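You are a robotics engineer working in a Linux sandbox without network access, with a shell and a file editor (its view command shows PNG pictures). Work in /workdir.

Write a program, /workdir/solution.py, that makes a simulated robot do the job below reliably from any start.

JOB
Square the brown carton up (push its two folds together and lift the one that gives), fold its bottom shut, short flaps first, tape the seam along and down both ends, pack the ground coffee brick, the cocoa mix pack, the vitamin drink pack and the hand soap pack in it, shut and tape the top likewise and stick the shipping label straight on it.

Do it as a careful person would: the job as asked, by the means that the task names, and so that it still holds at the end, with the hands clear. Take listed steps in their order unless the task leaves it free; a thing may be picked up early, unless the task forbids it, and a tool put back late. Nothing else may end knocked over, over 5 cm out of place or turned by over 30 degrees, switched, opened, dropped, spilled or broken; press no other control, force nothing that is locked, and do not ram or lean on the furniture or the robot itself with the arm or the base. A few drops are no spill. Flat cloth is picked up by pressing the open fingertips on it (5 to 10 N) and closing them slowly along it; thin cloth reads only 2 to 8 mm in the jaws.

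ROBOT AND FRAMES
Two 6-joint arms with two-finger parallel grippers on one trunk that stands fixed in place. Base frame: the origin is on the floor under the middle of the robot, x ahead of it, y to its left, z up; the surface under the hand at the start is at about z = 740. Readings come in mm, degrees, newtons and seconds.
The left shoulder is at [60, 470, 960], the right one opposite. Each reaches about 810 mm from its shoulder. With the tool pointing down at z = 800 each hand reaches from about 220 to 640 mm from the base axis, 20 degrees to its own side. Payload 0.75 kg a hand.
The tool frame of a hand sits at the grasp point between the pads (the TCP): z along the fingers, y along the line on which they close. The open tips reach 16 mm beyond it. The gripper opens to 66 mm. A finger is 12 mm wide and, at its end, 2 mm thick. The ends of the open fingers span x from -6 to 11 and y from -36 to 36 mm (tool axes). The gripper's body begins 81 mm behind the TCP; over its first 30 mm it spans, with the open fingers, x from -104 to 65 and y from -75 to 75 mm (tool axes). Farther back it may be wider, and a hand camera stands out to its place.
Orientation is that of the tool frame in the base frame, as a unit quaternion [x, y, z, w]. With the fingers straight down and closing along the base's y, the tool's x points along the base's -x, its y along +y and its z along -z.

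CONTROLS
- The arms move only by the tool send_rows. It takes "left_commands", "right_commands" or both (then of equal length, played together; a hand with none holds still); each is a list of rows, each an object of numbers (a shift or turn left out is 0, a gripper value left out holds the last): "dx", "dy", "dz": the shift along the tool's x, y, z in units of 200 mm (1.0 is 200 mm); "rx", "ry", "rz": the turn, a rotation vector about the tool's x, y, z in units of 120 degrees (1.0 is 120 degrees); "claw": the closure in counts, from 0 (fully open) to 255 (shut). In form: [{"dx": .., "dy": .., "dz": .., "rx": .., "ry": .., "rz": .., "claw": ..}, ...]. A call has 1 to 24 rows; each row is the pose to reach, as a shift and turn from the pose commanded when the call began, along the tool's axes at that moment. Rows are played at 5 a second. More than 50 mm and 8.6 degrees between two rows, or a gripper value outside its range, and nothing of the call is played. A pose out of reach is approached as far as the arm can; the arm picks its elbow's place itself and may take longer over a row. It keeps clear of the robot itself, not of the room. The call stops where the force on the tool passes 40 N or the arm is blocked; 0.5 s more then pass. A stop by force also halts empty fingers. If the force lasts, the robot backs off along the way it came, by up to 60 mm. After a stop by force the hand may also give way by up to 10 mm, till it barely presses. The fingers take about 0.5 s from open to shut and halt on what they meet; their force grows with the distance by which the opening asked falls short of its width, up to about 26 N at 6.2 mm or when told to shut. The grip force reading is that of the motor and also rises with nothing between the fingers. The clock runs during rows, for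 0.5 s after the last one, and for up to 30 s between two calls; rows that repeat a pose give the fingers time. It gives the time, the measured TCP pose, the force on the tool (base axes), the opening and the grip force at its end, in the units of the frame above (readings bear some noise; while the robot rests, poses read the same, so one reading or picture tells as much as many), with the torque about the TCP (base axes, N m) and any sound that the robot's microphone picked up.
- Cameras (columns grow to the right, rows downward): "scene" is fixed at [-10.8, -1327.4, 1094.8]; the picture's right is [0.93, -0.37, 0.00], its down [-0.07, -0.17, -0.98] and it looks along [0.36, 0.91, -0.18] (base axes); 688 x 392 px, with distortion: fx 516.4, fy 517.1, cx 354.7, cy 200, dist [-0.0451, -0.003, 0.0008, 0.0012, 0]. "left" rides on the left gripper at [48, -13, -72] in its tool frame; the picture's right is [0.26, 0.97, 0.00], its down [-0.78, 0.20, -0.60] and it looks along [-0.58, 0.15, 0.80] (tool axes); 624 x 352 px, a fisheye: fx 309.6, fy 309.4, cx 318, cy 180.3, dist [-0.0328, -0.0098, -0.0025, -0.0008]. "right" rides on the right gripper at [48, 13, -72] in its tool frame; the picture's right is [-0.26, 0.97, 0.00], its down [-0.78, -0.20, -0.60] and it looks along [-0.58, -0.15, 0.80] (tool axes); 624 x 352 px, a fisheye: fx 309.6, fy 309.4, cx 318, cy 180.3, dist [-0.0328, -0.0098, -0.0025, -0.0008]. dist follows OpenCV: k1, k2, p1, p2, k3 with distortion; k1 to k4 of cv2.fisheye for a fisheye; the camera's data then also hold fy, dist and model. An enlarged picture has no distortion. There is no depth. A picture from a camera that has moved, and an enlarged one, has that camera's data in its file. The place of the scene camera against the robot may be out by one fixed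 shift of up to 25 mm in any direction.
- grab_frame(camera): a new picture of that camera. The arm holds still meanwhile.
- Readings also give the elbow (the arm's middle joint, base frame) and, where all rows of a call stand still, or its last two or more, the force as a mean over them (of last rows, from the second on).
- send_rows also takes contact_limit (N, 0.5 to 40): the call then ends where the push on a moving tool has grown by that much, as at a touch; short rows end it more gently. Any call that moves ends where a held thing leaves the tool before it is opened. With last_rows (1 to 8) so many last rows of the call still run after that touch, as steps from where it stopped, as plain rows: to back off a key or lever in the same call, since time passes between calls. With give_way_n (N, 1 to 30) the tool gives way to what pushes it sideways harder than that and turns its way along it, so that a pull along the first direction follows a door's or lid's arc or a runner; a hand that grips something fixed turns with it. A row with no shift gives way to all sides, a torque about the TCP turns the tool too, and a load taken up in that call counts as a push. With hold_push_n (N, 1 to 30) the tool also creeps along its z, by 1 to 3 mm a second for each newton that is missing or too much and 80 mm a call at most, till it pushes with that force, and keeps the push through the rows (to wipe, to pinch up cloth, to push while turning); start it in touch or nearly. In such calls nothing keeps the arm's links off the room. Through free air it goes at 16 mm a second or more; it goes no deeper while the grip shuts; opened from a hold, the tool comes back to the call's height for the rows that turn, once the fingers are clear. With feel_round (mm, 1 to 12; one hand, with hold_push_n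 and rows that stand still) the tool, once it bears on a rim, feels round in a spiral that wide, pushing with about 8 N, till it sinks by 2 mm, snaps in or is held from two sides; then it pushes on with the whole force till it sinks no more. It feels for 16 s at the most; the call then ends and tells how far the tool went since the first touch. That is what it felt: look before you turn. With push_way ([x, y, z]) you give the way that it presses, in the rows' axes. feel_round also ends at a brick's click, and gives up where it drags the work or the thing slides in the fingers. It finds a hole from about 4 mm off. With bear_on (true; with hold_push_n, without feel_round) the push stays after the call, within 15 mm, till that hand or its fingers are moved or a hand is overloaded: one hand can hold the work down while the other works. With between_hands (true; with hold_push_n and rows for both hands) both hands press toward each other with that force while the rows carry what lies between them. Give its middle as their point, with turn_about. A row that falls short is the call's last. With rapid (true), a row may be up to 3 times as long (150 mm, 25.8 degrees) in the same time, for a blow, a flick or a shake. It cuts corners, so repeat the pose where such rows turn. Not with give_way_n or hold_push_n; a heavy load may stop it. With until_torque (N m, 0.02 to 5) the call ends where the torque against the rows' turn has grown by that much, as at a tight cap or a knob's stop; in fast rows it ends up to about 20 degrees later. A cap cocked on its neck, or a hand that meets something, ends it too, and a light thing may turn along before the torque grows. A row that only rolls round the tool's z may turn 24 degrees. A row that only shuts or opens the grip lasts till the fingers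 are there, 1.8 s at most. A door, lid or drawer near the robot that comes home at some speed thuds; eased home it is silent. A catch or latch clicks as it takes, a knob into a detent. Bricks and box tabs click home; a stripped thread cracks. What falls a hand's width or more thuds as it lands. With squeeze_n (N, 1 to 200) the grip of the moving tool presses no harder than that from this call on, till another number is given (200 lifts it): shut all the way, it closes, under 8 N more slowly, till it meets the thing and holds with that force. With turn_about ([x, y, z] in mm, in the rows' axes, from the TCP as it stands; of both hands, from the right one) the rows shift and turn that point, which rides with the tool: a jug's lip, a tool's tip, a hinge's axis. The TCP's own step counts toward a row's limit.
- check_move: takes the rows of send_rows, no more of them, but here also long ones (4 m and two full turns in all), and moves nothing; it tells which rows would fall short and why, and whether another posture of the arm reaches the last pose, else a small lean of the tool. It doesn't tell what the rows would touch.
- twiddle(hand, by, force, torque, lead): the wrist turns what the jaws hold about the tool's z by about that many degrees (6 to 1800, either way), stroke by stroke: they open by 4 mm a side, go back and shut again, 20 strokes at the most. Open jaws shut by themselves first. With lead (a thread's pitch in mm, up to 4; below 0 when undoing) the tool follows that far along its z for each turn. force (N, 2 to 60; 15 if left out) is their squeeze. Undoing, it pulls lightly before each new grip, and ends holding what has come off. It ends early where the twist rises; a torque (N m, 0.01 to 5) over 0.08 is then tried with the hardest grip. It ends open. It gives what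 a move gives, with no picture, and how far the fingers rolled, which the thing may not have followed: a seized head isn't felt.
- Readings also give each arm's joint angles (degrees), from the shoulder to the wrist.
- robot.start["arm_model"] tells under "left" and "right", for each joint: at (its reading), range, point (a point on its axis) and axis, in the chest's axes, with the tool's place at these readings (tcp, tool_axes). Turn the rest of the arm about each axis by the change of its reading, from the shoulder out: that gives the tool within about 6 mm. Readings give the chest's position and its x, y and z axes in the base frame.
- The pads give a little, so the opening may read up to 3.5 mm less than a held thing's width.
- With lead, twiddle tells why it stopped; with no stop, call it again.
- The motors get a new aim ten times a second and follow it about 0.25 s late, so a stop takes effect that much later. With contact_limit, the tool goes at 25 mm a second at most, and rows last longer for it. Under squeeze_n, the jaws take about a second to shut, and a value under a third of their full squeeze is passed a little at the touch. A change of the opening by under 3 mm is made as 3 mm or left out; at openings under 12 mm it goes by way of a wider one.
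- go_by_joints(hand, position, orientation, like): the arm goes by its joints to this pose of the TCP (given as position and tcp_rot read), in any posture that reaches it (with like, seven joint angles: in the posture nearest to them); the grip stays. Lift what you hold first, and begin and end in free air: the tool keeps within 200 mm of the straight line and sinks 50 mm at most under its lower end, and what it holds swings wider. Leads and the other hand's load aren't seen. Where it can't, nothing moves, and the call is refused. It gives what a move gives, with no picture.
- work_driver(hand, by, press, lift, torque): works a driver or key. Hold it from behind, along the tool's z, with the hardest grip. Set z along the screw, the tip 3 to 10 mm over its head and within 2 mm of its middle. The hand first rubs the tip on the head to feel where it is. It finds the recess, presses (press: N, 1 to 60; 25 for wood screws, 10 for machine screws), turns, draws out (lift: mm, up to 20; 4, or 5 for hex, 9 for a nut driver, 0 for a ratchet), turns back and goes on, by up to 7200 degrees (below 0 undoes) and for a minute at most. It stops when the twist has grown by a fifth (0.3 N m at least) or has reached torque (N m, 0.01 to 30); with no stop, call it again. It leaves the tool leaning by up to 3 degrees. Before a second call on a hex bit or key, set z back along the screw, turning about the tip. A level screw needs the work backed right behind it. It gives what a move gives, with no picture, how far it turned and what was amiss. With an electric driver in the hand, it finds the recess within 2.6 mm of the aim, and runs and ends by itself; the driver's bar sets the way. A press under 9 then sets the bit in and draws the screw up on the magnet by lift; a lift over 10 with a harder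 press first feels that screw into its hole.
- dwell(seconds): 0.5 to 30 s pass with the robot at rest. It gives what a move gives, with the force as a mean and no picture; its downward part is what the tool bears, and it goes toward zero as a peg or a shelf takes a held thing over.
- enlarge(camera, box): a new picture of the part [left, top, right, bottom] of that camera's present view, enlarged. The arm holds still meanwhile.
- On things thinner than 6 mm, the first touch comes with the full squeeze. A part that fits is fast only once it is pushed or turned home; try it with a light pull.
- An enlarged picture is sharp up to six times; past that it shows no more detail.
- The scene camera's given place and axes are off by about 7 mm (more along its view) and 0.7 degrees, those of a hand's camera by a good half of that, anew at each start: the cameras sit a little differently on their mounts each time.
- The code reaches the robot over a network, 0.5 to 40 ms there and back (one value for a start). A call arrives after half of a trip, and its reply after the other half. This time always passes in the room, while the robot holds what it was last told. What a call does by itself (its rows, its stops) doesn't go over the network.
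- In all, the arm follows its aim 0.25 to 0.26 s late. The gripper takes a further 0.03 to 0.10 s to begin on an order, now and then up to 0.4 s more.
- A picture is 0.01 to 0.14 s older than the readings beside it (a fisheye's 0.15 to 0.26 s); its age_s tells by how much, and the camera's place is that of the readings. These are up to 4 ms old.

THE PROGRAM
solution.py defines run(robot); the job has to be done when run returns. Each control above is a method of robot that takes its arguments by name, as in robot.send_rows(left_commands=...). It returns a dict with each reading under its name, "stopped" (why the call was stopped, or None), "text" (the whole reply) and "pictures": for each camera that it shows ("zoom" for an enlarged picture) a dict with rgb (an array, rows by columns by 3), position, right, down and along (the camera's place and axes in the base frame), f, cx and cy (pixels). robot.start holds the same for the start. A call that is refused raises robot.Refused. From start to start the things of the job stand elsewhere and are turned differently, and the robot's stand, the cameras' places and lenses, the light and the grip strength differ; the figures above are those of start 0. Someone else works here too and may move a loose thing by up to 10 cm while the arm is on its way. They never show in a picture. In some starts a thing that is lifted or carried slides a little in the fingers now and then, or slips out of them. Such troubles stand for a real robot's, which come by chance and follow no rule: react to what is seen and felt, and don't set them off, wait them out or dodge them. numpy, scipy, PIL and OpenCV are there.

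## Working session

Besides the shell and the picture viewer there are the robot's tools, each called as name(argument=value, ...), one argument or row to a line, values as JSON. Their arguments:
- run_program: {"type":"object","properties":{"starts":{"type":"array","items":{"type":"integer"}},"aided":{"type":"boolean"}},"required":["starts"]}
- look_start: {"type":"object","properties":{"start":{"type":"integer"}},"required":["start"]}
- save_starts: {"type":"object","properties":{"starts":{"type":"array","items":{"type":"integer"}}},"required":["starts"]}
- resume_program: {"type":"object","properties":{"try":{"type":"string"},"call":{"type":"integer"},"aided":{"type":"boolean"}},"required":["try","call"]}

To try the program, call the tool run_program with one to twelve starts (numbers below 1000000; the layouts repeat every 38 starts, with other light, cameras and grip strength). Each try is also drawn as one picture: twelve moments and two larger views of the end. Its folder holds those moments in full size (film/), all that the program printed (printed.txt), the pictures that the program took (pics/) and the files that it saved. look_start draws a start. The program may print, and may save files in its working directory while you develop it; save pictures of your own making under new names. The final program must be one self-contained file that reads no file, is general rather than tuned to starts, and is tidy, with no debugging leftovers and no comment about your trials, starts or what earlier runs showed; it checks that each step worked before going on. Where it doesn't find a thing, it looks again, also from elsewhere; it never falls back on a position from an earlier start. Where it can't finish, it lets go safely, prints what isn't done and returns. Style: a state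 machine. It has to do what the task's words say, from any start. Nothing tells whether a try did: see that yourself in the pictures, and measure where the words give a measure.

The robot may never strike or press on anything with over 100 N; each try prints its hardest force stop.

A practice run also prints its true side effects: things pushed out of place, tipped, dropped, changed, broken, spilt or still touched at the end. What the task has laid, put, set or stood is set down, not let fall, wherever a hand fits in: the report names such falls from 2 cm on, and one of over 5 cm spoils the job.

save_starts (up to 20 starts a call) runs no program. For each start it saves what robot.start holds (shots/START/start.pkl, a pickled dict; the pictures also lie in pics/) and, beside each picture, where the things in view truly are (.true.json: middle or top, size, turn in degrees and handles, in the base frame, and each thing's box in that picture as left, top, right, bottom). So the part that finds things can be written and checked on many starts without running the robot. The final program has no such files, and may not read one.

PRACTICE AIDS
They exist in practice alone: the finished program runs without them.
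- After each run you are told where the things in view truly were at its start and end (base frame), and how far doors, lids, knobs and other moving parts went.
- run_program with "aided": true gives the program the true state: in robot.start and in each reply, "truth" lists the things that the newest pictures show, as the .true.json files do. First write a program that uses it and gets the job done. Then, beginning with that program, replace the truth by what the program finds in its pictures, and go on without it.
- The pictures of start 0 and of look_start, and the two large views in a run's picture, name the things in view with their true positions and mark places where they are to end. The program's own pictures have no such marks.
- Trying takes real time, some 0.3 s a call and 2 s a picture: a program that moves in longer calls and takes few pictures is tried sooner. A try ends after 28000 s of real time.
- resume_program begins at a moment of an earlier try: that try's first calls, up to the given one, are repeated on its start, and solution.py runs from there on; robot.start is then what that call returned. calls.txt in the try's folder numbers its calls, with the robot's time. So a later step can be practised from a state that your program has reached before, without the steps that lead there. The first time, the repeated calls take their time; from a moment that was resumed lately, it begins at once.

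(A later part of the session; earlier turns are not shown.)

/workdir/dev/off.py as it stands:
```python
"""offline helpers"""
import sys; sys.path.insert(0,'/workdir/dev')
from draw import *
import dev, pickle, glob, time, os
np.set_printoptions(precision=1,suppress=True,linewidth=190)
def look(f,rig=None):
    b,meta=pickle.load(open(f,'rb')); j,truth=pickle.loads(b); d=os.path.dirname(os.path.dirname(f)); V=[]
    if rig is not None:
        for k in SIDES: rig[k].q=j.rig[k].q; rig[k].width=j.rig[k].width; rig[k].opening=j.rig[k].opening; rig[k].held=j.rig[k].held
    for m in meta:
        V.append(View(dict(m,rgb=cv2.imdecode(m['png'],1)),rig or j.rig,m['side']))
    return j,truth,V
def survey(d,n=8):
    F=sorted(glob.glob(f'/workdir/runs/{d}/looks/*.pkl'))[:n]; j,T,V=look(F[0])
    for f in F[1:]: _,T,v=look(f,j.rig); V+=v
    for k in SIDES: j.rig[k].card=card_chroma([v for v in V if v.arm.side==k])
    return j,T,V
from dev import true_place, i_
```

```bash
cd /workdir; cat src/h_skills.py
```

```text
# ---------------------------------------------------------------------------------------------
# Handling
# ---------------------------------------------------------------------------------------------

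class Worker(Planner):
    """The pieces of handwork that the job is made of."""

    def withdraw(self, sides, back=25, up=30, step=15):
        """Takes hands off what they touch."""
        for side in sides:
            self.rig[side].exert()
        self.rig.move({side: reachable(side, shift(backed(self.rig[side].goal(), back), up * Z)) for side in sides}, step)

    def free_hand(self, side):
        """After trouble: takes a hand out of the work. It keeps only a pack, the gun or the label."""
        arm = self.rig[side]
        held = arm.held
        arm.exert()
        if held and arm.width < held.thing.grasp[0]:
            held.release()
        elif held and held.thing is self.carton:
            self.rig.move({side: shift(arm.goal(), (TABLE - skin(held.boxes(), 500)[:, 2].min()) * Z)}, 10)
            held.release()
        if not arm.held:
            self.rig.grip(side, arm.width + 20, 3, squeeze_n=FULL_SQUEEZE)
        if clearance(skin(arm.boxes()), self.obstacles()[1:] + self.rig[other(side)].boxes()) < 40 or arm.goal()[2, 3] < TABLE + 80:
            self.withdraw([side], *((0, 110) if arm.held else (55, 30)), step=10)

    def drag(self, options, force):
        """Presses the shut fingers on something and slides it along, each hand by the handiest of its ways."""
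        rig = self.rig
        ways = {side: self.approach(side, [[shift(way[0], 25 * Z)] + way for way in options[side]], SHUT)[1:]
                for side in options}
        rig.settle(*ways)
        rig.move({side: way[0] for side, way in ways.items()}, 9)
        for side in ways:
            rig[side].exert(-force * Z, EDGE)
        rig.stay(ways)
        rig.move({side: way[1:] for side, way in ways.items()}, 13)
        self.withdraw(ways, 0, 35)

    def nudge(self, pack):
        side, way = self.nudge_plan(pack)
        self.rest(other(side))
        self.drag({side: [way]}, 6)
        pack.values[:2] += (way[1] - way[0])[:2, 3]
        pack.sure = False
        if side == RIGHT:
            self.rest(RIGHT)

    def take(self, thing, grip):
        """Picks a pack or the gun up. Returns False if it no longer lies where it was seen."""
        rig, side, last = self.rig, thing.hand, thing.values.copy()
        self.approach(side, [[backed(thing.frame() @ grip, 50), thing.frame() @ grip]], thing.opening)
        thing.sure = False
        if self.measure(thing, self.look(side), (14, 8, 4, 3)) < FITS or norm(thing.values - last) > 12:
            thing.values = last
            return False
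        M = thing.frame() @ grip
        rig.move({side: backed(M, 27)}, 15)
        rig.settle(side)
        rig.move({side: M}, 9)
        miss = at(inv(rig[side].tool()), M[:3, 3]) * (1, 0, 1)
        rig.grip(side, SHUT, squeeze_n=thing.squeeze)
        if not rig[side].grasps(thing):
            raise Trouble(f"the {thing.name} is not in the jaws")
        rig[side].held = Held(thing, rig[side], pose(miss) @ inv(grip))
        if thing is self.gun:
            self.gun.marks = handle_marks(self.look(side)[0])
        rig.move({side: reachable(side, shift(M, thing.hover * Z))}, 10)
        return True

    def take_gun(self):
        """Picks the gun up. Jaws that are set askew turn it into line as they shut."""
        grip = self.gun_grip(self.gun.frame())
        if self.take(self.gun, grip):
            held = self.rig[RIGHT].held
            held.taken = held.taken @ grip @ inv(GUN_GRIP)

    def gun_sits_well(self):
        """Notes how far the gun has slid in the jaws. Returns whether it can still be worked with."""
        held = self.rig[RIGHT].held
        (first_edge, first_end), (edge, end) = self.gun.marks, handle_marks(self.look(RIGHT)[0])
        along, down = end * first_edge / edge - first_end, (first_edge / edge - 1) * HANDLE_DEPTH
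        print("   slide", round(along), round(down)) #DEV
        well = along < 20 and down < 14
        held.values[:3] = held.taken[:3, :3] @ (vec(0.7 * along, 0, 0) if well else vec(along, 0, -down))
        return well

    def hang_gun(self):
        """Takes the overturned gun by its tail, and lifts it till it hangs."""
        rig, gun, arm = self.rig, self.gun, self.rig[RIGHT]
        facings = [facing for facing in (1, -1) if arm.posture_for(laying_way(self.gun_place, -facing))]
        way = self.approach(RIGHT, [hanging_way(gun.frame(), facing, lean, last) for facing in facings
                                    for lean in (30, 10, -15) for last in (30, 0, -30)], gun.opening)
        rig.move({RIGHT: backed(way[1], 27)}, 15)
        rig.settle(RIGHT)
        rig.move({RIGHT: way[1]}, 9)
        rig.grip(RIGHT, SHUT, squeeze_n=gun.squeeze)
        if not arm.grasps(gun):
            raise Trouble("the tape gun is not in the jaws")
        hanging = pose(way[2][:3, 3], rot(np.cross(Z, gun.frame()[:3, 0]), 85) @ gun.frame()[:3, :3]) @ pose(-TAIL)
        arm.held = Held(gun, arm, inv(way[2]) @ hanging)
        rig.move({RIGHT: way[2]}, 10)

    def put_gun_down(self):
        """Puts the gun in the hand down at its place. One that hangs by its tail is laid over on its plate."""
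        rig, gun, held = self.rig, self.gun, self.rig[RIGHT].held
        if not gun.overturned:
            held.values[3:] = 0
            return self.set_down(gun, self.gun_place)
        facing = np.sign((held.taken @ GUN_GRIP)[1, 1])
        way = self.approach(RIGHT, [laying_way(self.gun_place, facing)], step=24)
        rig.move({RIGHT: way[1:3]}, 16, 4)
        rig.move({RIGHT: way[3:]}, 10)
        gun.overturned, held.taken = False, inv(way[-1]) @ self.gun_place
        held.release()
        rig.grip(RIGHT, gun.opening, 3, squeeze_n=FULL_SQUEEZE)
        self.withdraw([RIGHT], 50, 0)

    def check_hold(self):
        """Measures how far the pack in the left hand has slid."""
        held = self.rig[LEFT].held
        self.rig.settle(LEFT)
        if self.measure(held, self.look(LEFT), (12, 7, 4, 3)) < FITS:
            held.values[:] = 0

    def set_down(self, thing, M):
        """Lowers a thing in the hand till its frame is at M, and lets go of it."""
        rig, side = self.rig, thing.hand
        held = rig[side].held
        self.approach(side, [[reachable(side, shift(held.hand_for(M), thing.hover * Z)), held.hand_for(M)]], step=28)
        if thing is self.gun:
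            self.gun_sits_well()
        else:
            self.check_hold()
        rig.move({side: shift(held.hand_for(M), 15 * Z)}, 15)
        rig.settle(side)
        rig.move({side: shift(held.hand_for(M), -Z)}, 6)
        held.release()
        rig.grip(side, thing.opening, 3, squeeze_n=FULL_SQUEEZE)
        self.withdraw([side], 50, 0)

    def meet_folds(self, wall, higher):
        """Brings the fingertips to the lying carton's two folds. At a flat one, the table tells the height;
        one that is partly open is pushed back to the squaring spot."""
        rig, carton = self.rig, self.carton

        def hands(gap, height=0.0):
            return {LEFT: shift(fixed_fold_stop(carton, wall, gap), height * Z),
                    RIGHT: shift(rising_fold_push(carton, wall, gap), height * Z)}

        offset = (self.squaring_spot[:2] - carton.values[:2]) @ carton.frame()[:2, 0]
        home = carton.moved(carton.values[:3] + offset * (carton.stance == "tube") * np.r_[carton.frame()[:2, 0], 0])
        for side in SIDES:
            later = [M for hand, M in squaring_ways(home) if hand == side]
            self.approach(side, [[hands(16, 30)[side], hands(0)[side]] + later[1:]], SHUT)
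        rig.move(hands(10, 7), 12)
        rig.settle(*SIDES)
        if carton.stance == "flat":
            for side in SIDES:
                rig[side].exert(-3 * Z, EDGE)
            rig.move({LEFT: hands(6)[LEFT], RIGHT: hands(6, -4.5)[RIGHT]}, 4)
            higher += rig[RIGHT].lag()[2] - 1.5
            rig[RIGHT].exert()
            rig.move({RIGHT: hands(5, higher)[RIGHT]}, 3)
            rig.settle(RIGHT, within=0.8, along=Z)
        rig.move({LEFT: hands(0)[LEFT], RIGHT: hands(0, higher)[RIGHT]}, 3)
        if carton.stance == "tube":
            carton.values = home.values
            rig.move(hands(0), 8)

    def push_open(self, first):
        """Pushes the folds together and lifts the one that gives, till the walls stand upright."""
        rig, carton = self.rig, self.carton

        def squeeze(wall, share=1.0):
            push = share * np.interp(wall, (7, 14, 25, 45, 90), (16, 13, 9, 5, 3)) * carton.frame()[:3, 0]
            rig[LEFT].exert(push - np.interp(wall, (25, 62), (3, 1)) * Z, EDGE)
            rig[RIGHT].exert(-push - np.interp(wall, (45, 90), (0, 9)) * Z, EDGE)

        def apart():
            return norm(at(rig[LEFT].tool(), EDGE) - at(rig[RIGHT].tool(), EDGE))

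        def go(*walls, step=7):
            rig.move({LEFT: [fixed_fold_stop(carton, wall) for wall in walls],
                      RIGHT: [rising_fold_push(carton, wall) for wall in walls]}, step)

        for share in (0.5, 1):
            squeeze(first, share)
            rig.stay(SIDES, 2)
        before = apart()
        for wall in (wall for wall in (7, 14, 25, 35, 45, 54, 62, 69, 75, 83, 90) if wall > first + 3):
            squeeze(wall)
            go(wall)
            if wall == 35 and first < 10 and apart() > before - 7:
                go(20, 4, step=12)
                raise Trouble("the carton did not open")
        carton.stance, carton.values[Carton.WALL] = "tube", 90

    def lean_over(self):
        """Leans the walls over as far as they go, so that they spring back to about square."""
        rig, carton = self.rig, self.carton
        rig[LEFT].exert()
        rig[RIGHT].exert(-10 * Z - 2 * carton.frame()[:3, 0], EDGE)
        rig.move({LEFT: fixed_fold_stop(carton, 100), RIGHT: rising_fold_push(carton, 96)}, 12)
        self.rest(LEFT)
        rig.move({RIGHT: [rising_fold_push(carton, wall) for wall in (105, 115, 125, 137)]}, 11)
        rig[RIGHT].exert(-4 * Z, EDGE)
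        rig.move({RIGHT: [rising_fold_push(carton, wall) for wall in (125, 112, 100, 90)]}, 11)
        rig[RIGHT].exert()
        rig.move({RIGHT: [shift(rising_fold_push(carton, 85, gap), up * Z) for gap, up in ((3, 4), (14, 14), (30, 45))]}, 7)
        carton.values[Carton.WALL] = 84

    def pinch(self, poses):
        """Shuts the jaws on flaps, and moves the hands to where the flaps lie flat in the jaws."""
        self.rig.stay(poses, 2, dict.fromkeys(poses, SHUT), squeeze_n=FULL_SQUEEZE)
        self.rig.move(poses, 7)
        for side in poses:
            if not self.rig[side].grasps(self.carton):
                raise Trouble(f"the {side} hand has no flap in its jaws")

    def quarter_turn(self):
        """Lifts the lying tube by its upper bottom flap, and stands it on its top flaps."""
        rig, carton, arm = self.rig, self.carton, self.rig[RIGHT]
        standing = self.landing()
        self.rest(LEFT)
        for rise in (55, 125):
            ways = [quarter_turn_way(carton, standing, lean, rise) for lean in (20, 10, 30)]
            outline = at(inv(ways[0][-1]), skin(standing.boxes(), 40))
            if min(clearance(at(M, outline), self.obstacles(carton)[2:], 30) for M in ways[0][5:-1]) > 20:
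                break
        way = self.approach(RIGHT, ways, 50)
        end = way[-1]
        rig.move({RIGHT: way[1:3]}, 12)
        self.pinch({RIGHT: way[3]})
        carton.stance, carton.values = standing.stance, standing.values
        arm.held = Held(carton, arm, inv(end) @ carton.frame())
        rig.move({RIGHT: way[4]}, 12)
        rig.move({RIGHT: way[5:-1] + [shift(end, 45 * Z)]}, 24, 5)
        rig.settle(RIGHT)
        rig.move({RIGHT: [shift(end, 15 * Z), shift(end, 2 * Z)]}, 7)
        rig.grip(RIGHT, 44, 3)
        arm.held = None
        self.withdraw([RIGHT], 60, 0)

    def spread_at(self, spot):
        """Takes the standing carton by both long flaps, draws it to a spot, trues it up and spreads those flaps."""
        rig, carton = self.rig, self.carton
        stages = [carton.moved(carton.values[:3] + share * (spot - carton.values[:3])) for share in np.linspace(0, 1, 5)]
        if carton.stance == "upturned":
            stages += [carton.moved(spot, wall=wall) for wall in (90 + 10 * np.sign(90 - carton.values[Carton.WALL]), 90)]
        ways = {}
        for side in SIDES:
            angle = min(carton.values[Carton.LONG_FLAP[side]], -14)
            ways[side] = [long_flap_pinch(carton, side)] + [long_flap_pinch(stage, side, angle) for stage in stages]
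            ways[side] += [long_flap_pinch(stages[-1], side, spread) for spread in (-45, -60, -75, -55, -36)]
            self.approach(side, [[backed(ways[side][0], 50)] + ways[side]], 44)
        rig.settle(*SIDES)
        rig.move({side: way[0] for side, way in ways.items()}, 12)
        self.pinch({side: way[1] for side, way in ways.items()})
        rig.move({side: way[2:] for side, way in ways.items()}, 12)
        carton.values = np.r_[stages[-1].values[:Carton.LEFT_FLAP], -35, -35]
        rig.stay(SIDES, 3, dict.fromkeys(SIDES, 40))
        self.withdraw(SIDES, 55, 0)

    def fold_short(self, flap):
        """Bends a short flap inward in the jaws, then presses it well past level so that it stays low."""
        rig, carton, arm = self.rig, self.carton, self.rig[RIGHT]
        first = max(carton.values[flap], 8)
        start = short_flap_pinch(carton, flap, carton.values[flap])
        bends = [short_flap_pinch(carton, flap, angle) for angle in np.linspace(first, 60, 4)]
        stages = np.array([(60, 57, 13), (60, 54, 13), (62, 49, 17), (66, 43, 23), (71, 37, 30), (77, 31, 37), (83, 25, 43),
                           (89, 19, 47), (95, 14, 50), (102, 10, 50), (110, 7, 50), (117, 5, 50), (124, 5, 50), (124, 5, 50)])
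        presses = [short_flap_press(carton, flap, *stage) for stage in stages]
        leaves = [shift(short_flap_press(carton, flap, bend, 5, 50), up * Z) for bend, up in ((100, 10), (90, 105))]
        self.approach(RIGHT, [[backed(start, 45), start] + bends + presses], 60)
        rig.move({RIGHT: start}, 12)
        self.pinch({RIGHT: bends[0]})
        rig.move({RIGHT: bends[1:]}, 8)
        arm.exert(-3 * Z, END)
        rig.play({RIGHT: arm.follow(presses, arm.goal_q)}, {RIGHT: list(stages[:, 2])})
        arm.exert()
        rig.move({RIGHT: leaves}, 15)
        carton.values[flap] = 75

    def fold_long(self, side):
        """Pushes a long flap down from outside, and keeps it down."""
        rig, carton, flap = self.rig, self.carton, Carton.LONG_FLAP[side]
        outward = SIGN[side] * carton.mouth()[:3, 1]
        way = [long_flap_push(carton, side, angle) for angle in np.linspace(carton.values[flap] - 6, 90, 9)]
        self.approach(side, [[shift(way[0], 30 * outward)] + way], SHUT)
        rig.move({side: way[:-3]}, 8)
        rig[side].exert(-4 * Z - 3 * outward, END)
        rig.move({side: way[-3:-1]}, 6)
        rig[side].exert(-9 * Z, END)
        rig.move({side: way[-1]}, 5)
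        print("   lag", side, rig[side].lag().round()) #DEV
        if rig[side].lag()[2] > 14:
            raise Trouble(f"the {side} long flap does not go down")
        carton.values[flap] = 90

    def hold_shorts(self):
        rig, carton = self.rig, self.carton
        way = self.approach(LEFT, [short_flaps_hold(carton)], OPEN)
        rig.move({LEFT: way[1]}, 14)
        for force, M in ((4, way[2]), (8, way[3])):
            rig[LEFT].exert(-force * Z, END)
            rig.move({LEFT: M}, 6)
        carton.values[[Carton.FAR, Carton.NEAR]] = 95

    def span_seam(self):
        """The left hand holds both long flaps down."""
        rig, carton = self.rig, self.carton
        way = self.approach(LEFT, [[seam_span(carton, height) for height in (75, 55, 3)]], OPEN)
        rig.move({LEFT: way[1]}, 12)
        rig[LEFT].exert(-14 * Z, END)
        rig.move({LEFT: way[2]}, 7)
        print("   lag span", rig[LEFT].lag().round()) #DEV
        if rig[LEFT].lag()[2] > 12:
            raise Trouble("the long flaps do not go down")
        carton.values[Carton.FAR:] = 90

    def leave_flap(self, side):
        self.rig[side].exert()
        aside = (15 if side == LEFT else -70) * self.carton.mouth()[:3, 1]
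        self.rig.move({side: shift(self.rig[side].goal(), aside + 75 * Z)}, 14)

    def roll(self, push, *places, step=8):
        """Moves the gun's roller through places (along, height, tilt) while it presses (along, up)."""
        arm, mouth = self.rig[RIGHT], self.carton.mouth()
        arm.exert(mouth[:3, :3] @ vec(push[0], 0, push[1]), arm.held.in_tool()[:3, 3])
        self.rig.move({RIGHT: [arm.held.hand_for(gun_at(self.carton, *place)) for place in places]}, step, 3)

    def aim_gun(self, place):
        """The gun pivots in the jaws. The left camera shows how far the roller is off the seam by that."""
        rig, held = self.rig, self.rig[RIGHT].held
        across = np.arange(-80.0, 81)
        band = np.stack(np.meshgrid(np.arange(-16, 5, 4), [-9], across, indexing="ij"), -1).reshape(6, -1, 3)
        for _ in range(5):
            self.roll((0, 0), place, step=10)
            rig.settle(RIGHT, within=3)
            view = self.look(LEFT)[0]
            profile = sample(view.tint("tape"), view.project(at(held.frame(), band))).mean(0)
            match = np.convolve(profile, np.repeat((-1, 1, -1), (8, 48, 8)) / 48, "same")
            aside = across[match.argmax()] if match.max() > 0.3 else 0
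            print("   aim", aside) #DEV
            held.values[4] += math.degrees(aside / norm(GUN_GRIP[:3, 3]))
            if match.max() > 0.5 and abs(aside) < 6:
                return
        raise Trouble("the gun's roller is not to be seen")

    def tape_far_end(self):
        """Draws the tape up the far wall and onto the flaps, which the left hand holds down."""
        rig, carton, held = self.rig, self.carton, self.rig[RIGHT].held
        twin = carton.changed(carton.values)
        self.measure(twin, self.look(LEFT), (20, 12, 7, 4, 3), plain=0.5)
        print("   refit", np.round(gap_between(twin.mouth(), carton.mouth()), 1)) #DEV
        if np.less(gap_between(twin.mouth(), carton.mouth()), (10, 2.5)).all():
            carton.values[:3] = twin.values[:3]
        held.values[4] = -8
        self.approach(RIGHT, [[held.hand_for(gun_at(carton, *place)) for place in TAPE_WAY]], step=24)
        if not self.gun_sits_well():
            raise Trouble("the gun has slid in the jaws")
        self.aim_gun(TAPE_WAY[0])
        self.roll((0, 0), *TAPE_WAY[1:3], step=15)
        rig.settle(RIGHT, within=3)
        self.roll((-4, 0), (114, -48, 85), (94, -48, 94), step=6)
        for push_up, height in ((1, -8), (0, -46), (1, -8)):
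            self.roll((-4, push_up), (94, height, 94), step=5)
        self.roll((-2, 1), (112, 8, 86), TAPE_WAY[3], step=6)
        self.aim_gun((104, 36, 82))
        self.land_gun(90, 82)
        for along in (70, 101, 65):
            self.roll((0, -4), (along, 10, 82), step=6)
            self.note_roller_on_top()

    def note_roller_on_top(self):
        """The gun creeps along the jaws. Where its roller bears on the flaps, the hand's height tells how far."""
        held = self.rig[RIGHT].held
        held.values[:3] += held.in_tool()[:3, 0] * (at(inv(self.carton.mouth()), held.frame()[:3, 3])[2] - ROLLER)

    def land_gun(self, along, tilt):
        """Lowers the roller in steps till it bears on the flaps."""
        lags = []
        for height in range(30, 5, -6):
            self.roll((0, 0), (along, height, tilt))
            lags.append(self.rig[RIGHT].lag()[2])
            if lags[-1] > lags[0] + 4:
                return self.note_roller_on_top()

    def tape_near_end(self):
        """The left hand steps aside. The roller goes over the near edge, presses it, rubs the wall and cuts the tape."""
        rig, carton = self.rig, self.carton
        self.withdraw([LEFT], 25, 25)
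        way = self.approach(LEFT, [[side_hold(carton, 30), side_hold(carton, 3)]], SHUT)
        rig[LEFT].exert(-14 * Z, END)
        rig.move({LEFT: way[1]}, 7)
        lowest = at(carton.mouth(), (-125, 0, -50))
        tilt = np.clip(math.degrees(math.atan2(PLATFORM[1] - lowest[2], lowest[0] - PLATFORM[0])), 27, 40)
        self.roll((-1, -4), (0, 9, 77), (-112, 9, 68), step=10)
        self.roll((-1, -2), (-128, 9, 66), step=4)
        self.roll((0, 0), (-142, 6, 62), (-140, -7, 42), step=7)
        rig.settle(RIGHT, within=2.5)
        self.roll((4, 0), (-121, -7, 40), step=6)
        self.roll((0, 0), (-138, -7, 40))
        self.rub_near_wall(tilt)
        self.roll((4, 0), (-124, -50, 58), step=5)
        self.roll((0, 0), (-140, -35, 58), (-150, 80, 50), step=15)
        self.withdraw([LEFT], 40, 30)

    def rub_near_wall(self, tilt):
        """Rubs down and up the near wall till the tape has been heard to rip in two strokes.

        Pressed on this wall, the gun gives in the jaws and pivots toward the hand. So a silent stroke
        is followed by a deeper one, and a silent round by one that allows for more pivoting.
        """
        rig, deeper = self.rig, 0
        for pivot in (2, 6):
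            rig[RIGHT].held.values[4] += pivot
            self.roll((0, 0), (deeper - 138, deeper - 19, tilt))
            self.roll((6, 0), (deeper - 118, deeper - 19, tilt), (deeper - 118, deeper - 8, tilt), step=6)
            rips = []
            for push_up, height in ((-1, -46), (0, -4), (-1, -46), (0, -4), (-1, -46)):
                rig.heard = ""
                self.roll((6, push_up), (deeper - 118, deeper + height, tilt), step=4)
                rips.append("rip" in rig.heard)
                if sum(rips) > 1 and push_up:
                    return
                deeper = min(deeper + 7 * (not rips[-1]), 14)
            self.roll((0, 0), (deeper - 140, deeper - 46, tilt))

    def half_turn(self):
        """Both hands press on the long walls, lift the carton, roll it over and set it on its taped bottom."""
        rig, carton = self.rig, self.carton
        spot = self.turning_spot()
        turned = carton.moved(spot, "upright", 180 - carton.values[Carton.WALL], [0] * 4)
        ways = {side: half_turn_way(carton, side)[:4] + half_turn_way(carton.moved(spot), side)[3:] for side in SIDES}

        def go(first, last, step):
            rig.move({side: way[first:last] for side, way in ways.items()}, step, 4.5)

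        for side in SIDES:
            self.approach(side, [ways[side]], OPEN)
        go(1, 2, 10)
        rig.settle(*SIDES)
        for side in SIDES:
            rig[side].exert(-10 * SIGN[side] * carton.mouth()[:3, 1], TIP)
        go(2, 3, 2)
        go(3, -3, 10)
        go(-3, -2, 6)
        carton.stance, carton.values = turned.stance, turned.values
        for side in SIDES:
            rig[side].exert()
        go(-2, None, 10)

    def stow(self, pack):
        """Lowers the pack in the left hand into the carton, and lets go of it close over the floor."""
        rig, arm = self.rig, self.rig[LEFT]
        held = arm.held
        self.approach(LEFT, [packing_way(self.carton, pack, inv(held.in_tool()))], step=28)
        self.check_hold()
        way = packing_way(self.carton, pack, inv(held.in_tool()))
        rig.move({LEFT: way[1]}, 14)
        rig.settle(LEFT)
        rig.move({LEFT: way[2:]}, 9)
        print("   lag stow", arm.lag().round()) #DEV
        if arm.lag()[2] > 4:    # a finger has come down on the next pack
            way[-1] = shift(way[-1], 6 * pack.quarter[1] * self.carton.frame()[:3, 1])
            rig.move({LEFT: way[-1]}, 3)
            print("   lag stow", arm.lag().round()) #DEV
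        if arm.lag()[2] > 25:
            rig.move({LEFT: way[1::-1]}, 14)
            raise Trouble(f"the {pack.name} does not go down into the carton")
        held.release()
        pack.floor = TABLE + Carton.FLOOR
        rig.grip(LEFT, pack.size[1] + 7, 3, squeeze_n=FULL_SQUEEZE)
        rig.move({LEFT: [backed(way[-1], 25)] + way[1::-1]}, 14)

    def peel_label(self):
        rig, arm, feeder = self.rig, self.rig[LEFT], self.feeder
        grip = self.peeling_grip()
        way = self.approach(LEFT, [peeling_way(feeder, grip)], 40)
        rig.move({LEFT: way[1]}, 9)
        rig.settle(LEFT)
        rig.move({LEFT: way[2]}, 6)
        miss = at(inv(arm.tool()), way[2][:3, 3]) * (1, 0, 1)
        rig.grip(LEFT, SHUT, 3, squeeze_n=FULL_SQUEEZE)
        rig.move({LEFT: way[3:]}, 7)
        feeder.has_label = False
        arm.held = Held(Label(feeder.label_place(), (14, 6)), arm, pose(miss) @ inv(grip))

    def lay_label(self):
        """Lays the label down. The right hand holds it while the finger under it is drawn out."""
        rig, arm, place = self.rig, self.rig[LEFT], self.carton.label_place()
        arm.held.values *= (1, 0, 1, 0, 1, 0)
        way = sticking_way(self.carton, inv(arm.held.in_tool()))
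        rig.move({LEFT: way[0]}, 10)
        rig.settle(LEFT)
        rig.move({LEFT: way[1:-1]}, 8)
        rig.settle(LEFT)
        rig.move({LEFT: way[-1]}, 4)
        arm.held = None
        self.dab_label([(30, 0)], 10)
        leaves = [shift(way[-1], place[:3, :3] @ vec(along, 0, up)) for along, up in ((-2, 7), (-30, 9), (-50, 25), (-70, 70))]
        rig.move({LEFT: leaves[0]}, 3, openings={LEFT: 14})
        rig.move({LEFT: leaves[1]}, 4)
        rig.move({LEFT: leaves[2:]}, 10)

    def dab_label(self, points, force):
        """The right hand presses on points of the label, one after the other, and stays on the last."""
        rig, place = self.rig, self.carton.label_place()
        presses = [label_press(place, *point) for point in points]
        if not rig[RIGHT].forces:
            self.approach(RIGHT, [[shift(presses[0], 30 * Z)] + presses], SHUT)
        for M in presses:
            rig[RIGHT].exert()
            rig.move({RIGHT: [shift(rig[RIGHT].goal(), 16 * Z), shift(M, 16 * Z), M]}, 12)
            rig[RIGHT].exert(-force * Z, EDGE)
            rig.stay([RIGHT], 2)
```

```bash
cd /workdir; cat src/f_job.py; grep -n "" runs/132_start115/out.txt | sed -n '1,400p' | awk '/TAPE_SEAM|CHECK_TAPE|gap|PUT_GUN/' | head -40
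```

```text
# ---------------------------------------------------------------------------------------------
# What the robot knows of its workplace, and how it looks about
# ---------------------------------------------------------------------------------------------

# Joint angles (left, right) from which the hands' cameras look over the table, with well varied wrists.
SURVEY = (((14, 10, 110, 46, 37, 152), (49, 36, 64, 8, 73, 136)),
          ((52, 35, 67, -8, 71, 103), (-11, 9, 111, 36, 55, 132)),
          ((43, 41, 59, 29, 96, -8), (-38, 27, 99, 50, 107, 11)),
          ((2, -16, 147, 71, 57, -27), (42, 7, 109, 37, 50, 17)),
          ((74, 34, 81, -67, 93, -102), (47, 19, 104, -58, 92, -82)),
          ((65, 17, 97, -53, 23, -106), (37, -33, 160, -86, 37, -17)),
          ((17, 37, 65, 64, 102, 57), (36, 30, 73, 37, 82, 0)),
          ((15, 5, 85, 0, 85, 15), (-8, 0, 85, 0, 80, -8)))
FITS = 0.45     # the share of a silhouette that has to lie on edges
REST = vec(12, 0, 88, 0, 88, 12)
PLATFORM = 182, 835     # the front and top of what the arms are mounted on
FURNITURE = [box(np.eye(4), (-400, 1500), (-1500, 1500), (TABLE - 200, TABLE)),
             box(np.eye(4), (-400, PLATFORM[0]), (-700, 700), (775, PLATFORM[1]))]


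class Lost(Trouble):
    """A thing was looked for in vain."""


class Workplace:
    """The things on the table, and the means to get about between them and to measure them."""

    def __init__(self, robot):
        self.rig = Rig(robot)
        self.carton, self.gun, self.feeder = Carton(), Gun(), Feeder()
        self.packs = [Pack("ground coffee brick", "yellow", (100, 52, 40), (1, -1)),
                      Pack("cocoa mix pack", "purple", (95, 52, 36), (-1, 1)),
                      Pack("vitamin drink pack", "orange", (85, 45, 30), (1, 1)),
                      Pack("hand soap pack", "green", (70, 45, 30), (-1, -1))]
        self.near_edge = self.left_edge = None
        self.leaflet, self.seen = [], set()

    def things(self):
        return [self.carton, self.gun, self.feeder] + [pack for pack in self.packs if not pack.packed()]

    def obstacles(self, *ignored):
        ignored += tuple(arm.held.thing for arm in self.rig.arms.values() if arm.held)
        return FURNITURE + self.leaflet + [b for thing in self.things() if thing in self.seen and thing not in ignored
                                           for b in thing.boxes()]

    def approach(self, side, ways, opening=None, step=36):
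        """Travels to the beginning of the handiest of some ways, and returns that way."""
        hand, options = skin(hand_boxes(np.eye(4), SHUT), 40), []
        for way in ways:
            if found := self.rig[side].posture_for(way):
                room = min(clearance(at(M, hand), FURNITURE[1:], 15) for M in way)
                options.append((found[0] + 10 * (15 - room), found[1], way))
        trouble = Trouble(f"the {side} arm cannot reach {ways[0][-1][:3, 3].round() if ways else 'its work'}")
        for _, q, way in sorted(options, key=lambda option: option[0])[:4]:
            try:
                self.rig.travel(side, q, self.obstacles(), opening, step)
                return way
            except Stopped:
                raise
            except Trouble as failure:
                trouble = failure
        raise trouble

    def rest(self, *sides):
        for side in sides:
            if np.abs(self.rig[side].goal_q - REST).max() > 1:
                self.rig.travel(side, REST, self.obstacles())

    def gaze(self, side, points, offsets):
        """Brings a hand's camera to one of the offsets from some points, with as many of them in view as can be."""
        arm, mount = self.rig[side], nominal_mount(side)
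        body, obstacles = skin(arm.body(OPEN), 40), self.obstacles() + self.rig[other(side)].boxes()
        fingers, options = finger_boxes(inv(mount), OPEN, 4), []
        for offset, roll, tilt in itertools.product(offsets, range(0, 360, 30), (-14, -4)):
            camera = pose(points.mean(0) + offset, aim(-offset, rot(Z, roll) @ X) @ rot(X, tilt))
            local, M = at(inv(camera), points), camera @ inv(mount)
            shown = (np.abs(np.arctan2(local[:, :2], local[:, 2:])) < (0.9, 0.55)).all(1) & ~hidden(0 * Z, local, fingers)
            if reach(side, M) < 575 and clearance(at(M, body), obstacles, 30) > 25 and arm.posture_for([M]):
                options.append((shown.mean(), M))
        most = max((share for share, _ in options), default=0)
        self.approach(side, [[M] for share, M in options if share > most - 0.1], OPEN)

    def look(self, *sides):
        self.rig.call("dwell", seconds=0.5)
        return [View(self.rig.picture(side), self.rig, side) for side in sides]

    def measure(self, thing, views, radii=(12, 7, 4, 3), **options):
        """Fits a thing to the views. Returns the share of its silhouette that lies on their edges."""
        screens = [b for o in self.things() if o.name != thing.name and o in self.seen for b in o.boxes()]
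        on_edges, in_view = fit(views, [thing], radii, screens, **options).get(thing, (0, 0))
        self.support = on_edges, in_view #DEV
        return on_edges / max(in_view, 25)

    def measure_carton(self, carton, views):
        """Fits the carton to the views, and once more if a flap turns out to stand at quite another angle."""
        share = self.measure(carton, views, (30, 20, 12, 7, 4, 3), plain=0.15)
        if not carton.lies() and not carton.shut():
            values = scanned_flaps(carton, views)
            if (values != carton.values).any():
                carton.values = values
                share = self.measure(carton, views, plain=0.15)
        return share

    def locate(self, thing, side):
        """Looks for a thing that lies on the table: where it was last seen, then from higher up and round about."""
        middle = thing.middle()
        height, radius = (300, 340) if thing is self.carton else (220, 260)
        for aside, more in ((0 * X, 0), (0 * X, 110), (110 * Y, 60), (-110 * Y, 60), (-110 * X, 60), (110 * X, 60)):
            home = toward_shoulder(side, middle + aside)
            self.gaze(side, thing.landmarks() + aside, [(height + more) * unit(Z + slant * home) for slant in (0.15, 0.5, 0.9)])
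            views = self.look(side)
            for overturned in (False, True) if thing is self.gun else (False,):
                twin = thing.changed(thing.values)
                twin.overturned = overturned
                match = find(twin, views, area_round(middle + aside, radius), self.backdrop())
                if abs(wrap(twin.values[2] - thing.values[2])) > 90 and thing.period == 180:
                    twin = twin.reversed()
                if match > 0.4 and self.measure(twin, views) > FITS and (thing is not self.gun or hub_shows(twin, views[0])):
                    thing.values, thing.overturned, thing.sure = twin.values, overturned, True
                    self.seen.add(thing)
                    return
        raise Lost(f"the {thing.name} is not to be seen")

    def inspect(self, *guesses):
        """Measures the opened carton's place and folds from two sides. Guesses are other shapes that it may have."""
        carton, results = self.carton, []
        home = toward_shoulder(RIGHT, carton.mouth()[:3, 3])
        for distance, slants, enough in ((390, (0.7, 0.5), 0.5), (450, (0.3, 0.5, 1), 0.42)):
            views = []
            for asides in ((20, 35), (-20, -35)):
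                self.gaze(RIGHT, carton.landmarks(), [distance * unit(Z + slant * rot(Z, aside) @ home)
                                                      for aside in asides for slant in slants])
                views += self.look(RIGHT)
            for moved in (False, True):
                for shape in (carton, *guesses):
                    twin = shape.changed(search(shape, views) if moved else shape.values)
                    share = self.measure_carton(twin, views)
                    results.append((share - 0.05 * (shape is not carton), twin))
                share, twin = max(results, key=lambda result: result[0])
                if share > (enough if moved else 0.6):
                    carton.values, carton.stance = twin.values, twin.stance
                    self.share = share #DEV
                    return
        raise Trouble("the carton is not to be seen as it should be")

    def tape_gaps(self):
        """The stretches of the tape's track on which the right camera finds a gap, also from a second side."""
        carton, gaps = self.carton, []
        far, near = ([(end, 0, z) for z in (-10, -27, -43)] for end in (114, -114))
        stretches = {"far end": (far, ((80, 120), [-190], (40, 90, 140)), ((60, 110), [-120], (170, 220))),
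                     "near end": (near, ((-90, -140), [-170], (90, 140, 190)), ((-80, -130), (-40, 40), (200, 250))),
                     "seam": ([(along, 0, 2) for along in range(-99, 100, 18)],
                              ((-60, 0), (-100, -160), [300]), ((-150, 120), (0, -60), [260]))}
        for name, (track, *viewpoints) in stretches.items():
            mouth, shown = carton.mouth(), np.zeros(len(track), bool)
            face = np.concatenate([at(mouth, np.add(track, (0, aside, 0))) for aside in (-55, 0, 55)])
            for offsets in viewpoints:
                self.gaze(RIGHT, face, [mouth[:3, :3] @ offset for offset in itertools.product(*offsets)])
                views, twin = self.look(RIGHT), carton.changed(carton.values)
                self.measure(twin, views, plain=0.15)
                shown |= tape_shows(views[0], at(twin.mouth(), track), mouth[:3, 1])
                if shown.all():
                    break
            else:
                gaps.append(name)
        return gaps

    def look_inside(self):
        """Notes which packs show on the open carton's floor."""
        carton = self.carton
        floor = at(carton.frame(), list(itertools.product(range(-100, 101, 5), range(-65, 66, 5), [40])))
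        self.gaze(RIGHT, floor[::13], [vec(x, y, 320) for x in (0, -30) for y in (0, -30)])
        view = self.look(RIGHT)[0]
        pixels = view.project(floor[view.sees(floor, carton.boxes())])
        print("   inside", np.round([25 * sample(view.tint(pack.tint), pixels).sum() / pack.size[0] / pack.size[1] for pack in self.packs], 1)) #DEV
        for pack in (pack for pack in self.packs if not pack.sure):
            inside = 25 * sample(view.tint(pack.tint), pixels).sum() > 0.2 * pack.size[0] * pack.size[1]
            pack.floor = TABLE + Carton.FLOOR * inside

    def backdrop(self):
        return self.leaflet + [box(pose((740, 0, TABLE)), (0, 500), span(2000), span(100))]

    def learn_colours(self, views, carton=None):
        for arm in self.rig.arms.values():
            arm.card = card_chroma([view for view in views if view.arm is arm], carton)
        for view in views:
            view.tints.clear()

    def survey(self):
        """Finds everything, and learns the errors of the arms and cameras from how the views agree."""
        rig, carton, views = self.rig, self.carton, []
        for postures in SURVEY:
            rig.swing({side: [vec(*q)] for side, q in zip(SIDES, postures)})
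            views += self.look(*SIDES)
        self.learn_colours(views)
        if find(carton, views, WHOLE_TABLE) < 0.3:
            raise Trouble("the carton is not to be seen")
        fit(views, [carton], (40, 30, 20, 12, 7, 4), calibrate=True)
        self.learn_colours(views, carton)
        carton.values = max((carton, carton.reversed()), key=lambda twin: slit_darkness(twin, views)).values
        self.near_edge, self.left_edge, self.leaflet = table_limits(views)
        self.seen, taken = {carton}, self.backdrop()
        for thing in self.things()[1:]:
            if find(thing, views, WHOLE_TABLE, taken) > 0.25:
                self.seen.add(thing)
                taken += grown(thing.boxes(), 15)
        self.feeder.values[2] = wrap(self.feeder.values[2], 180)
        fit(views, [thing for thing in self.things() if thing in self.seen - {self.gun}], (12, 8, 5, 3, 3), calibrate=True)
        for thing in self.things():
            side = RIGHT if thing is self.gun else LEFT
            thing.sure = thing in self.seen
            if not thing.sure:
                thing.values[:2] = SHOULDER[side][:2] + (400, -200 if side == LEFT else -100)
            if not thing.sure or thing is self.gun:
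                self.locate(thing, side)
45:266 t=468 TAPE_SEAM
108:318 t=563 PUT_GUN_BACK
111:331 t=588 CHECK_TAPE
117:The tape has a gap at the seam
124:373 t=652 TAPE_SEAM
189:428 t=748 PUT_GUN_BACK
192:441 t=773 CHECK_TAPE
198:The tape has a gap at the seam
205:484 t=838 TAPE_SEAM
266:535 t=930 PUT_GUN_BACK
269:547 t=955 CHECK_TAPE
275:The tape has a gap at the seam
282:590 t=1019 TAPE_SEAM
345:643 t=1116 PUT_GUN_BACK
348:656 t=1141 CHECK_TAPE
```

```bash
cd /workdir; sed -n '45,124p;186,204p;264,280p;345,356p' runs/132_start115/out.txt | cut -c1-200; cat an/tc.py; ls runs/132_start115/looks | tr '\n' ' ' | cut -c1-1500
```

```text
266 t=468 TAPE_SEAM
   refit [1.5 0.2]
  269 roller [236,-79,134] true [219,-80,149] tilt 128 lag [116,-267,-38] w21.7 roll -1.0 axis [-45,34] box [-1,-2,0,66]
  270 roller [109,-33,162] true [103,-54,160] tilt 86 lag [-11,-77,126] w21.7 roll -2.0 axis [-18,-4] box [-1,-3,0,66]
  271 roller [135,9,39] true [137,-16,42] tilt 79 lag [-2,5,7] w21.7 roll -2.5 axis [0,7] box [-1,-3,0,66]
   slide -1 7
  274 roller [135,8,37] true [136,-15,39] tilt 79 lag [-2,5,6] w21.7 roll -2.5 axis [0,7] box [-1,-3,0,66]
  275 roller [135,-2,28] true [135,-26,31] tilt 81 lag [1,-1,-4] w21.7 roll -3.0 axis [1,8] box [-1,-3,0,66]
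  276 roller [135,-1,29] true [138,-24,31] tilt 79 lag [0,0,-3] w21.7 roll -2.0 axis [0,8] box [-1,-3,0,66]
  277 roller [135,1,33] true [137,-23,36] tilt 79 lag [0,1,1] w21.7 roll -2.5 axis [0,8] box [-1,-3,0,66]
   aim 25.0
  280 roller [134,-1,31] true [135,3,30] tilt 80 lag [0,1,-2] w21.7 roll 1.5 axis [-1,0] box [-1,-3,0,66]
   aim 1.0
  283 roller [145,1,-43] true [148,5,-43] tilt 84 lag [-1,0,5] w21.7 roll 1.5 axis [-1,-1] box [-1,-3,0,66]
  284 roller [145,0,-46] true [146,1,-47] tilt 85 lag [0,0,2] w21.7 roll -1.5 axis [2,0] box [-1,-3,0,66]
   ! 285 heard: rip
  285 roller [97,-2,-47] true [128,-2,-54] tilt 83 lag [0,-2,2] w24.1 roll -4.0 axis [5,0] box [-1,-3,0,66]
   ! 286 heard: rip
  286 roller [95,0,-11] true [126,0,-17] tilt 84 lag [1,-1,-2] w24.1 roll -2.0 axis [2,0] box [-1,-3,0,66]
   ! 287 heard: rip
  287 roller [95,-2,-46] true [128,-1,-54] tilt 84 lag [1,-2,0] w24.1 roll -0.5 axis [1,0] box [-1,-3,0,66]
   ! 288 heard: rip
  288 roller [95,-2,-10] true [126,-1,-17] tilt 84 lag [2,-2,-2] w24.1 roll -2.0 axis [2,0] box [-1,-3,0,66]
  289 roller [111,4,34] true [115,13,30] tilt 83 lag [-3,2,-1] w22.0 roll 1.0 axis [0,-3] box [-1,-3,0,66]
  290 roller [103,0,31] true [106,9,27] tilt 82 lag [1,1,-5] w22.0 roll 0.0 axis [1,-2] box [-1,-3,0,66]
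  291 roller [105,-1,34] true [109,7,29] tilt 81 lag [1,0,-2] w22.0 roll -0.5 axis [2,-2] box [-1,-3,0,66]
   aim -5.0
  294 roller [90,0,29] true [94,3,25] tilt 81 lag [0,0,-1] w22.0 roll 0.0 axis [1,-1] box [-1,-3,0,66]
  295 roller [92,-1,22] true [96,3,18] tilt 81 lag [0,-1,-1] w21.7 roll -0.5 axis [1,-1] box [-1,-3,0,66]
  296 roller [91,-2,17] true [94,3,13] tilt 81 lag [0,-1,-1] w21.7 roll 1.5 axis [-1,-1] box [-1,-3,0,66]
   ! 297 heard: rip
  297 roller [93,3,17] true [94,5,13] tilt 81 lag [1,0,5] w22.0 roll -0.5 axis [1,-1] box [-1,-3,0,66]
   ! 298 heard: rip
  298 roller [73,-2,13] true [75,-1,13] tilt 81 lag [0,-2,3] w21.7 roll -1.5 axis [2,0] box [-1,-3,0,66]
   ! 299 heard: rip
  299 roller [98,0,13] true [101,0,13] tilt 81 lag [-4,0,3] w21.7 roll -1.5 axis [2,0] box [-1,-3,0,66]
   ! 300 heard: rip
  300 roller [68,-2,13] true [68,-1,13] tilt 81 lag [0,-2,3] w21.7 roll -1.5 axis [2,0] box [-1,-3,0,66]
  301 l[-66,12,50] lag[1,2,2] F[0,0,-2] w66  T[366,4,866] yaw 169 tilt 90 bB90 bT4 fB90 fT-3 lB90 lW87 rB90
  302 l[6,118,55] lag[-15,62,27] F[-4,4,-1] w0  T[366,4,866] yaw 169 tilt 90 bB90 bT4 fB90 fT-1 lB90 lW87 rB90
  303 l[20,56,29] lag[0,4,0] F[-1,0,1] w0  T[366,4,866] yaw 169 tilt 90 bB90 bT4 fB90 fT-1 lB90 lW87 rB90
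  304 l[16,55,2] lag[-4,3,-1] F[-2,0,20] w0  T[365,0,866] yaw 169 tilt 90 bB90 bT4 fB90 fT-4 lB90 lW87 rB90
   ! 305 heard: rip, rip, rip, rip
  305 roller [-112,0,13] true [-109,4,12] tilt 67 lag [0,-2,4] w21.7 roll 0.0 axis [1,-1] box [-1,-4,0,66]
  306 roller [-132,-2,10] true [-130,0,11] tilt 66 lag [-1,-3,2] w21.7 roll -1.0 axis [1,0] box [-1,-4,0,66]
  307 roller [-139,-1,-5] true [-136,1,-4] tilt 41 lag [1,-2,1] w21.7 roll 0.0 axis [0,0] box [-1,-4,0,66]
   ! 308 heard: rip
  308 roller [-118,-2,-3] true [-125,-3,-9] tilt 41 lag [0,-1,2] w22.8 roll 1.0 axis [-2,0] box [-1,-4,0,66]
  309 roller [-134,0,-1] true [-143,0,-9] tilt 42 lag [1,-1,4] w22.4 roll 1.5 axis [-2,-1] box [-1,-4,0,66]
  310 roller [-136,-2,-15] true [-141,4,-23] tilt 29 lag [1,-1,2] w22.4 roll 1.0 axis [0,-1] box [-1,-4,0,66]
   ! 311 heard: rip
  311 roller [-114,-1,-4] true [-126,3,-17] tilt 31 lag [2,-1,1] w23.1 roll 2.0 axis [-2,-2] box [2,-4,1,66]
   ! 312 heard: rip
  312 roller [-113,-2,-41] true [-125,2,-54] tilt 30 lag [3,-1,3] w23.1 roll 2.5 axis [-3,-2] box [2,-4,1,66]
   ! 313 heard: rip, rip
  313 roller [-111,0,1] true [-124,4,-13] tilt 31 lag [4,1,1] w23.1 roll 2.0 axis [-2,-2] box [2,-4,1,66]
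   ! 314 heard: rip, rip
  314 roller [-111,-3,-41] true [-126,1,-56] tilt 32 lag [5,-2,3] w23.1 roll 1.5 axis [-2,-1] box [2,-4,1,66]
   ! 315 heard: snap
  315 roller [-112,-1,-44] true [-130,6,-52] tilt 60 lag [3,0,2] w23.4 roll 2.5 axis [-3,-1] box [2,-4,1,66]
  316 roller [-149,0,81] true [-166,6,73] tilt 54 lag [0,0,0] w23.1 roll 1.5 axis [-2,-1] box [2,-4,1,66]
  317 l[21,80,67] lag[1,3,3] F[-1,0,-3] w0  T[367,4,866] yaw 170 tilt 90 bB90 bT4 fB90 lB90 lW87 rB90
  318 l[-10,473,139] lag[-2,0,1] F[4,0,2] w0  T[367,4,866] yaw 170 tilt 90 bB90 bT4 fB90 lB90 lW87 rB90
318 t=563 PUT_GUN_BACK
   slide 7 -2
  331 see tape g 60/70 [663,-614,0] by [1,1,0] err[0,4,0]
331 t=588 CHECK_TAPE
  337 insp 0.76 uptur [350,-69,-10,87,90,90,90,90] err [-1,2,0,0,0,0,0,0] 
   gains [19 36 50]
   gains [36 32 31]
   gains [34  6  8 17 23 27 28 32 32 31 31 31]
   gains [19 13  6 11 18 22 21 22 21 20 18 19]
The tape has a gap at the seam
   lag span [-5.  1.  5.]
353 t=626 FETCH_GUN
  359 insp 0.61 uptur [349,-78,-10,87,90,90,90,90] err [0,1,0,-1,0,0,0,0] 
  362 see tape g 53/67 [665,-614,0] by [2,1,0] err[2,4,0]
  365 see tape g 71/95 [665,-614,0] by [-1,0,0] err[2,4,0]
   slide 0 1
373 t=652 TAPE_SEAM
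  426 roller [-148,0,79] true [-166,6,70] tilt 55 lag [0,0,-2] w23.4 roll 1.5 axis [-4,0] box [1,-2,2,66]
  427 l[21,79,69] lag[1,1,5] F[0,0,-3] w0  T[368,-1,866] yaw 170 tilt 90 bB90 bT7 fB90 lB90 lW87 rB90
  428 l[-25,479,138] lag[-4,0,1] F[4,-1,2] w0  T[368,-1,866] yaw 170 tilt 90 bB90 bT7 fB90 lB90 lW87 rB90
428 t=748 PUT_GUN_BACK
   slide 9 -3
  441 see tape g 54/70 [662,-613,0] by [2,-1,0] err[2,3,0]
441 t=773 CHECK_TAPE
  447 insp 0.66 uptur [351,-74,-10,87,90,90,90,90] err [0,2,0,0,0,0,0,0] 
   gains [20 34 51]
   gains [37 33 31]
   gains [36  9  6 16 22 27 29 31 32 31 30 30]
   gains [15 16  6 10 17 20 20 21 19 19 17 18]
The tape has a gap at the seam
   lag span [-7.  1.  4.]
463 t=811 FETCH_GUN
  469 insp 0.67 uptur [350,-83,-10,86,90,90,90,90] err [0,2,0,-1,0,0,0,0] 
  472 see tape g 57/67 [660,-613,0] by [0,0,0] err[0,3,0]
  475 see tape g 77/99 [661,-613,0] by [1,-1,0] err[1,3,0]
   slide 0 1
  534 l[20,79,66] lag[0,1,2] F[0,-1,-2] w0  T[370,-6,866] yaw 170 tilt 90 bB90 bT8 fB90 lB90 lW87 rB90
  535 l[-24,483,138] lag[-3,-1,1] F[4,-1,1] w0  T[370,-6,866] yaw 170 tilt 90 bB90 bT8 fB90 lB90 lW87 rB90
535 t=930 PUT_GUN_BACK
   slide 5 -1
  547 see tape g 61/70 [661,-612,0] by [1,-1,0] err[-1,3,0]
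547 t=955 CHECK_TAPE
  553 insp 0.67 uptur [354,-79,-9,87,90,90,90,90] err [1,2,1,0,0,0,0,0] 
   gains [20 36 52]
   gains [35 34 31]
   gains [33  5  8 17 23 26 29 30 31 31 30 29]
   gains [17 16  5  7 15 20 19 21 20 19 18 18]
The tape has a gap at the seam
   lag span [-6.  0.  5.]
569 t=993 FETCH_GUN
  575 insp 0.66 uptur [353,-89,-9,87,90,90,90,90] err [0,1,1,-1,0,0,0,0] 
  578 see tape g 60/68 [662,-612,0] by [0,1,0] err[0,3,0]
  581 see tape g 80/98 [663,-612,0] by [1,-1,0] err[1,3,0]
643 t=1116 PUT_GUN_BACK
   slide 8 -2
  656 see tape g 62/70 [663,-612,0] by [-2,-1,0] err[0,4,0]
656 t=1141 CHECK_TAPE
  662 insp 0.72 uptur [355,-84,-10,87,90,90,90,90] err [0,2,0,0,0,0,0,0] 
   gains [26 40 52]
   gains [34 32 30]
   gains [37 11  7 16 24 27 28 31 31 31 30 30]
   gains [13 15  9  8 15 19 20 20 19 19 17 17]
674 t=1169 TURN_OVER
688 t=1212 CHECK_TURN
  695 insp 0.85 uprig [351,-84,-10,92,0,0,-1,0] err [-1,2,0,-1,0,0,-1,-1] 
import sys; sys.path.insert(0,'/workdir/dev')
from off import *
ims=[]
for a in sys.argv[2:]:
    r,n=a.split('@'); j,T,V=look(f'runs/{r}/looks/{int(n):04d}.pkl'); im=V[0].rgb.astype(np.uint8).copy(); cv2.putText(im,a,(5,15),0,.5,(0,255,0)); ims.append(im)
sheet(ims,int(sys.argv[1]))
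0007.pkl 0011.pkl 0015.pkl 0019.pkl 0024.pkl 0028.pkl 0033.pkl 0037.pkl 0040.pkl 0044.pkl 0054.pkl 0062.pkl 0065.pkl 0074.pkl 0082.pkl 0085.pkl 0092.pkl 0100.pkl 0104.pkl 0117.pkl 0127.pkl 0156.pkl 0159.pkl 0173.pkl 0176.pkl 0179.pkl 0182.pkl 0196.pkl 0199.pkl 0209.pkl 0212.pkl 0222.pkl 0225.pkl 0248.pkl 0251.pkl 0254.pkl 0257.pkl 0263.pkl 0266.pkl 0268.pkl 0273.pkl 0279.pkl 0282.pkl 0293.pkl 0323.pkl 0331.pkl 0334.pkl 0337.pkl 0340.pkl 0343.pkl 0346.pkl 0349.pkl 0356.pkl 0359.pkl 0362.pkl 0365.pkl 0370.pkl 0373.pkl 0375.pkl 0380.pkl 0385.pkl 0390.pkl 0401.pkl 0405.pkl 0433.pkl 0441.pkl 0444.pkl 0447.pkl 0450.pkl 0453.pkl 0456.pkl 0459.pkl 0466.pkl 0469.pkl 0472.pkl 0475.pkl 0481.pkl 0484.pkl 0486.pkl 0491.pkl 0494.pkl 0498.pkl 0508.pkl 0511.pkl 0540.pkl 0547.pkl 0550.pkl 0553.pkl 0556.pkl 0559.pkl 0562.pkl 0565.pkl 0572.pkl 0575.pkl 0578.pkl 0581.pkl 0587.pkl 0590.pkl 0592.pkl 0597.pkl 0601.pkl 0606.pkl 0617.pkl 0648.pkl 0656.pkl 0659.pkl 0662.pkl 0665.pkl 0668.pkl 0671.pkl 0674.pkl 0692.pkl 0695.pkl 0698.pkl 0701.pkl 0718.pkl 0721.pkl 0724.pkl 0728.pkl 0736.pkl 0739.pkl 0745.pkl 0754.pkl 0757.pkl 0760.pkl 0764.pkl 0774.pkl 0777.pkl 0782.pkl 0790.pkl 0793.pkl 0796.pkl 0800.pkl 0807.pkl 0810.pkl 0815.pkl 0824.pkl 0827.pkl 0830.pkl 0834.pkl 0842.pkl 0845.pkl 0849.pkl 0858.pkl 0861.pkl 0864.pkl 0868.pkl 0871.pkl 0887.pkl 0890.pkl 0900.pkl 0903.pkl 0913.pkl 0916.pkl 0940.pkl 0943.pkl 0946.pkl 0949.pkl 0955.pkl 0958.pkl 0960.pkl 0965.pkl 0968.pkl 0971.pkl 0980.pkl 0983.pkl 1013.p
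```

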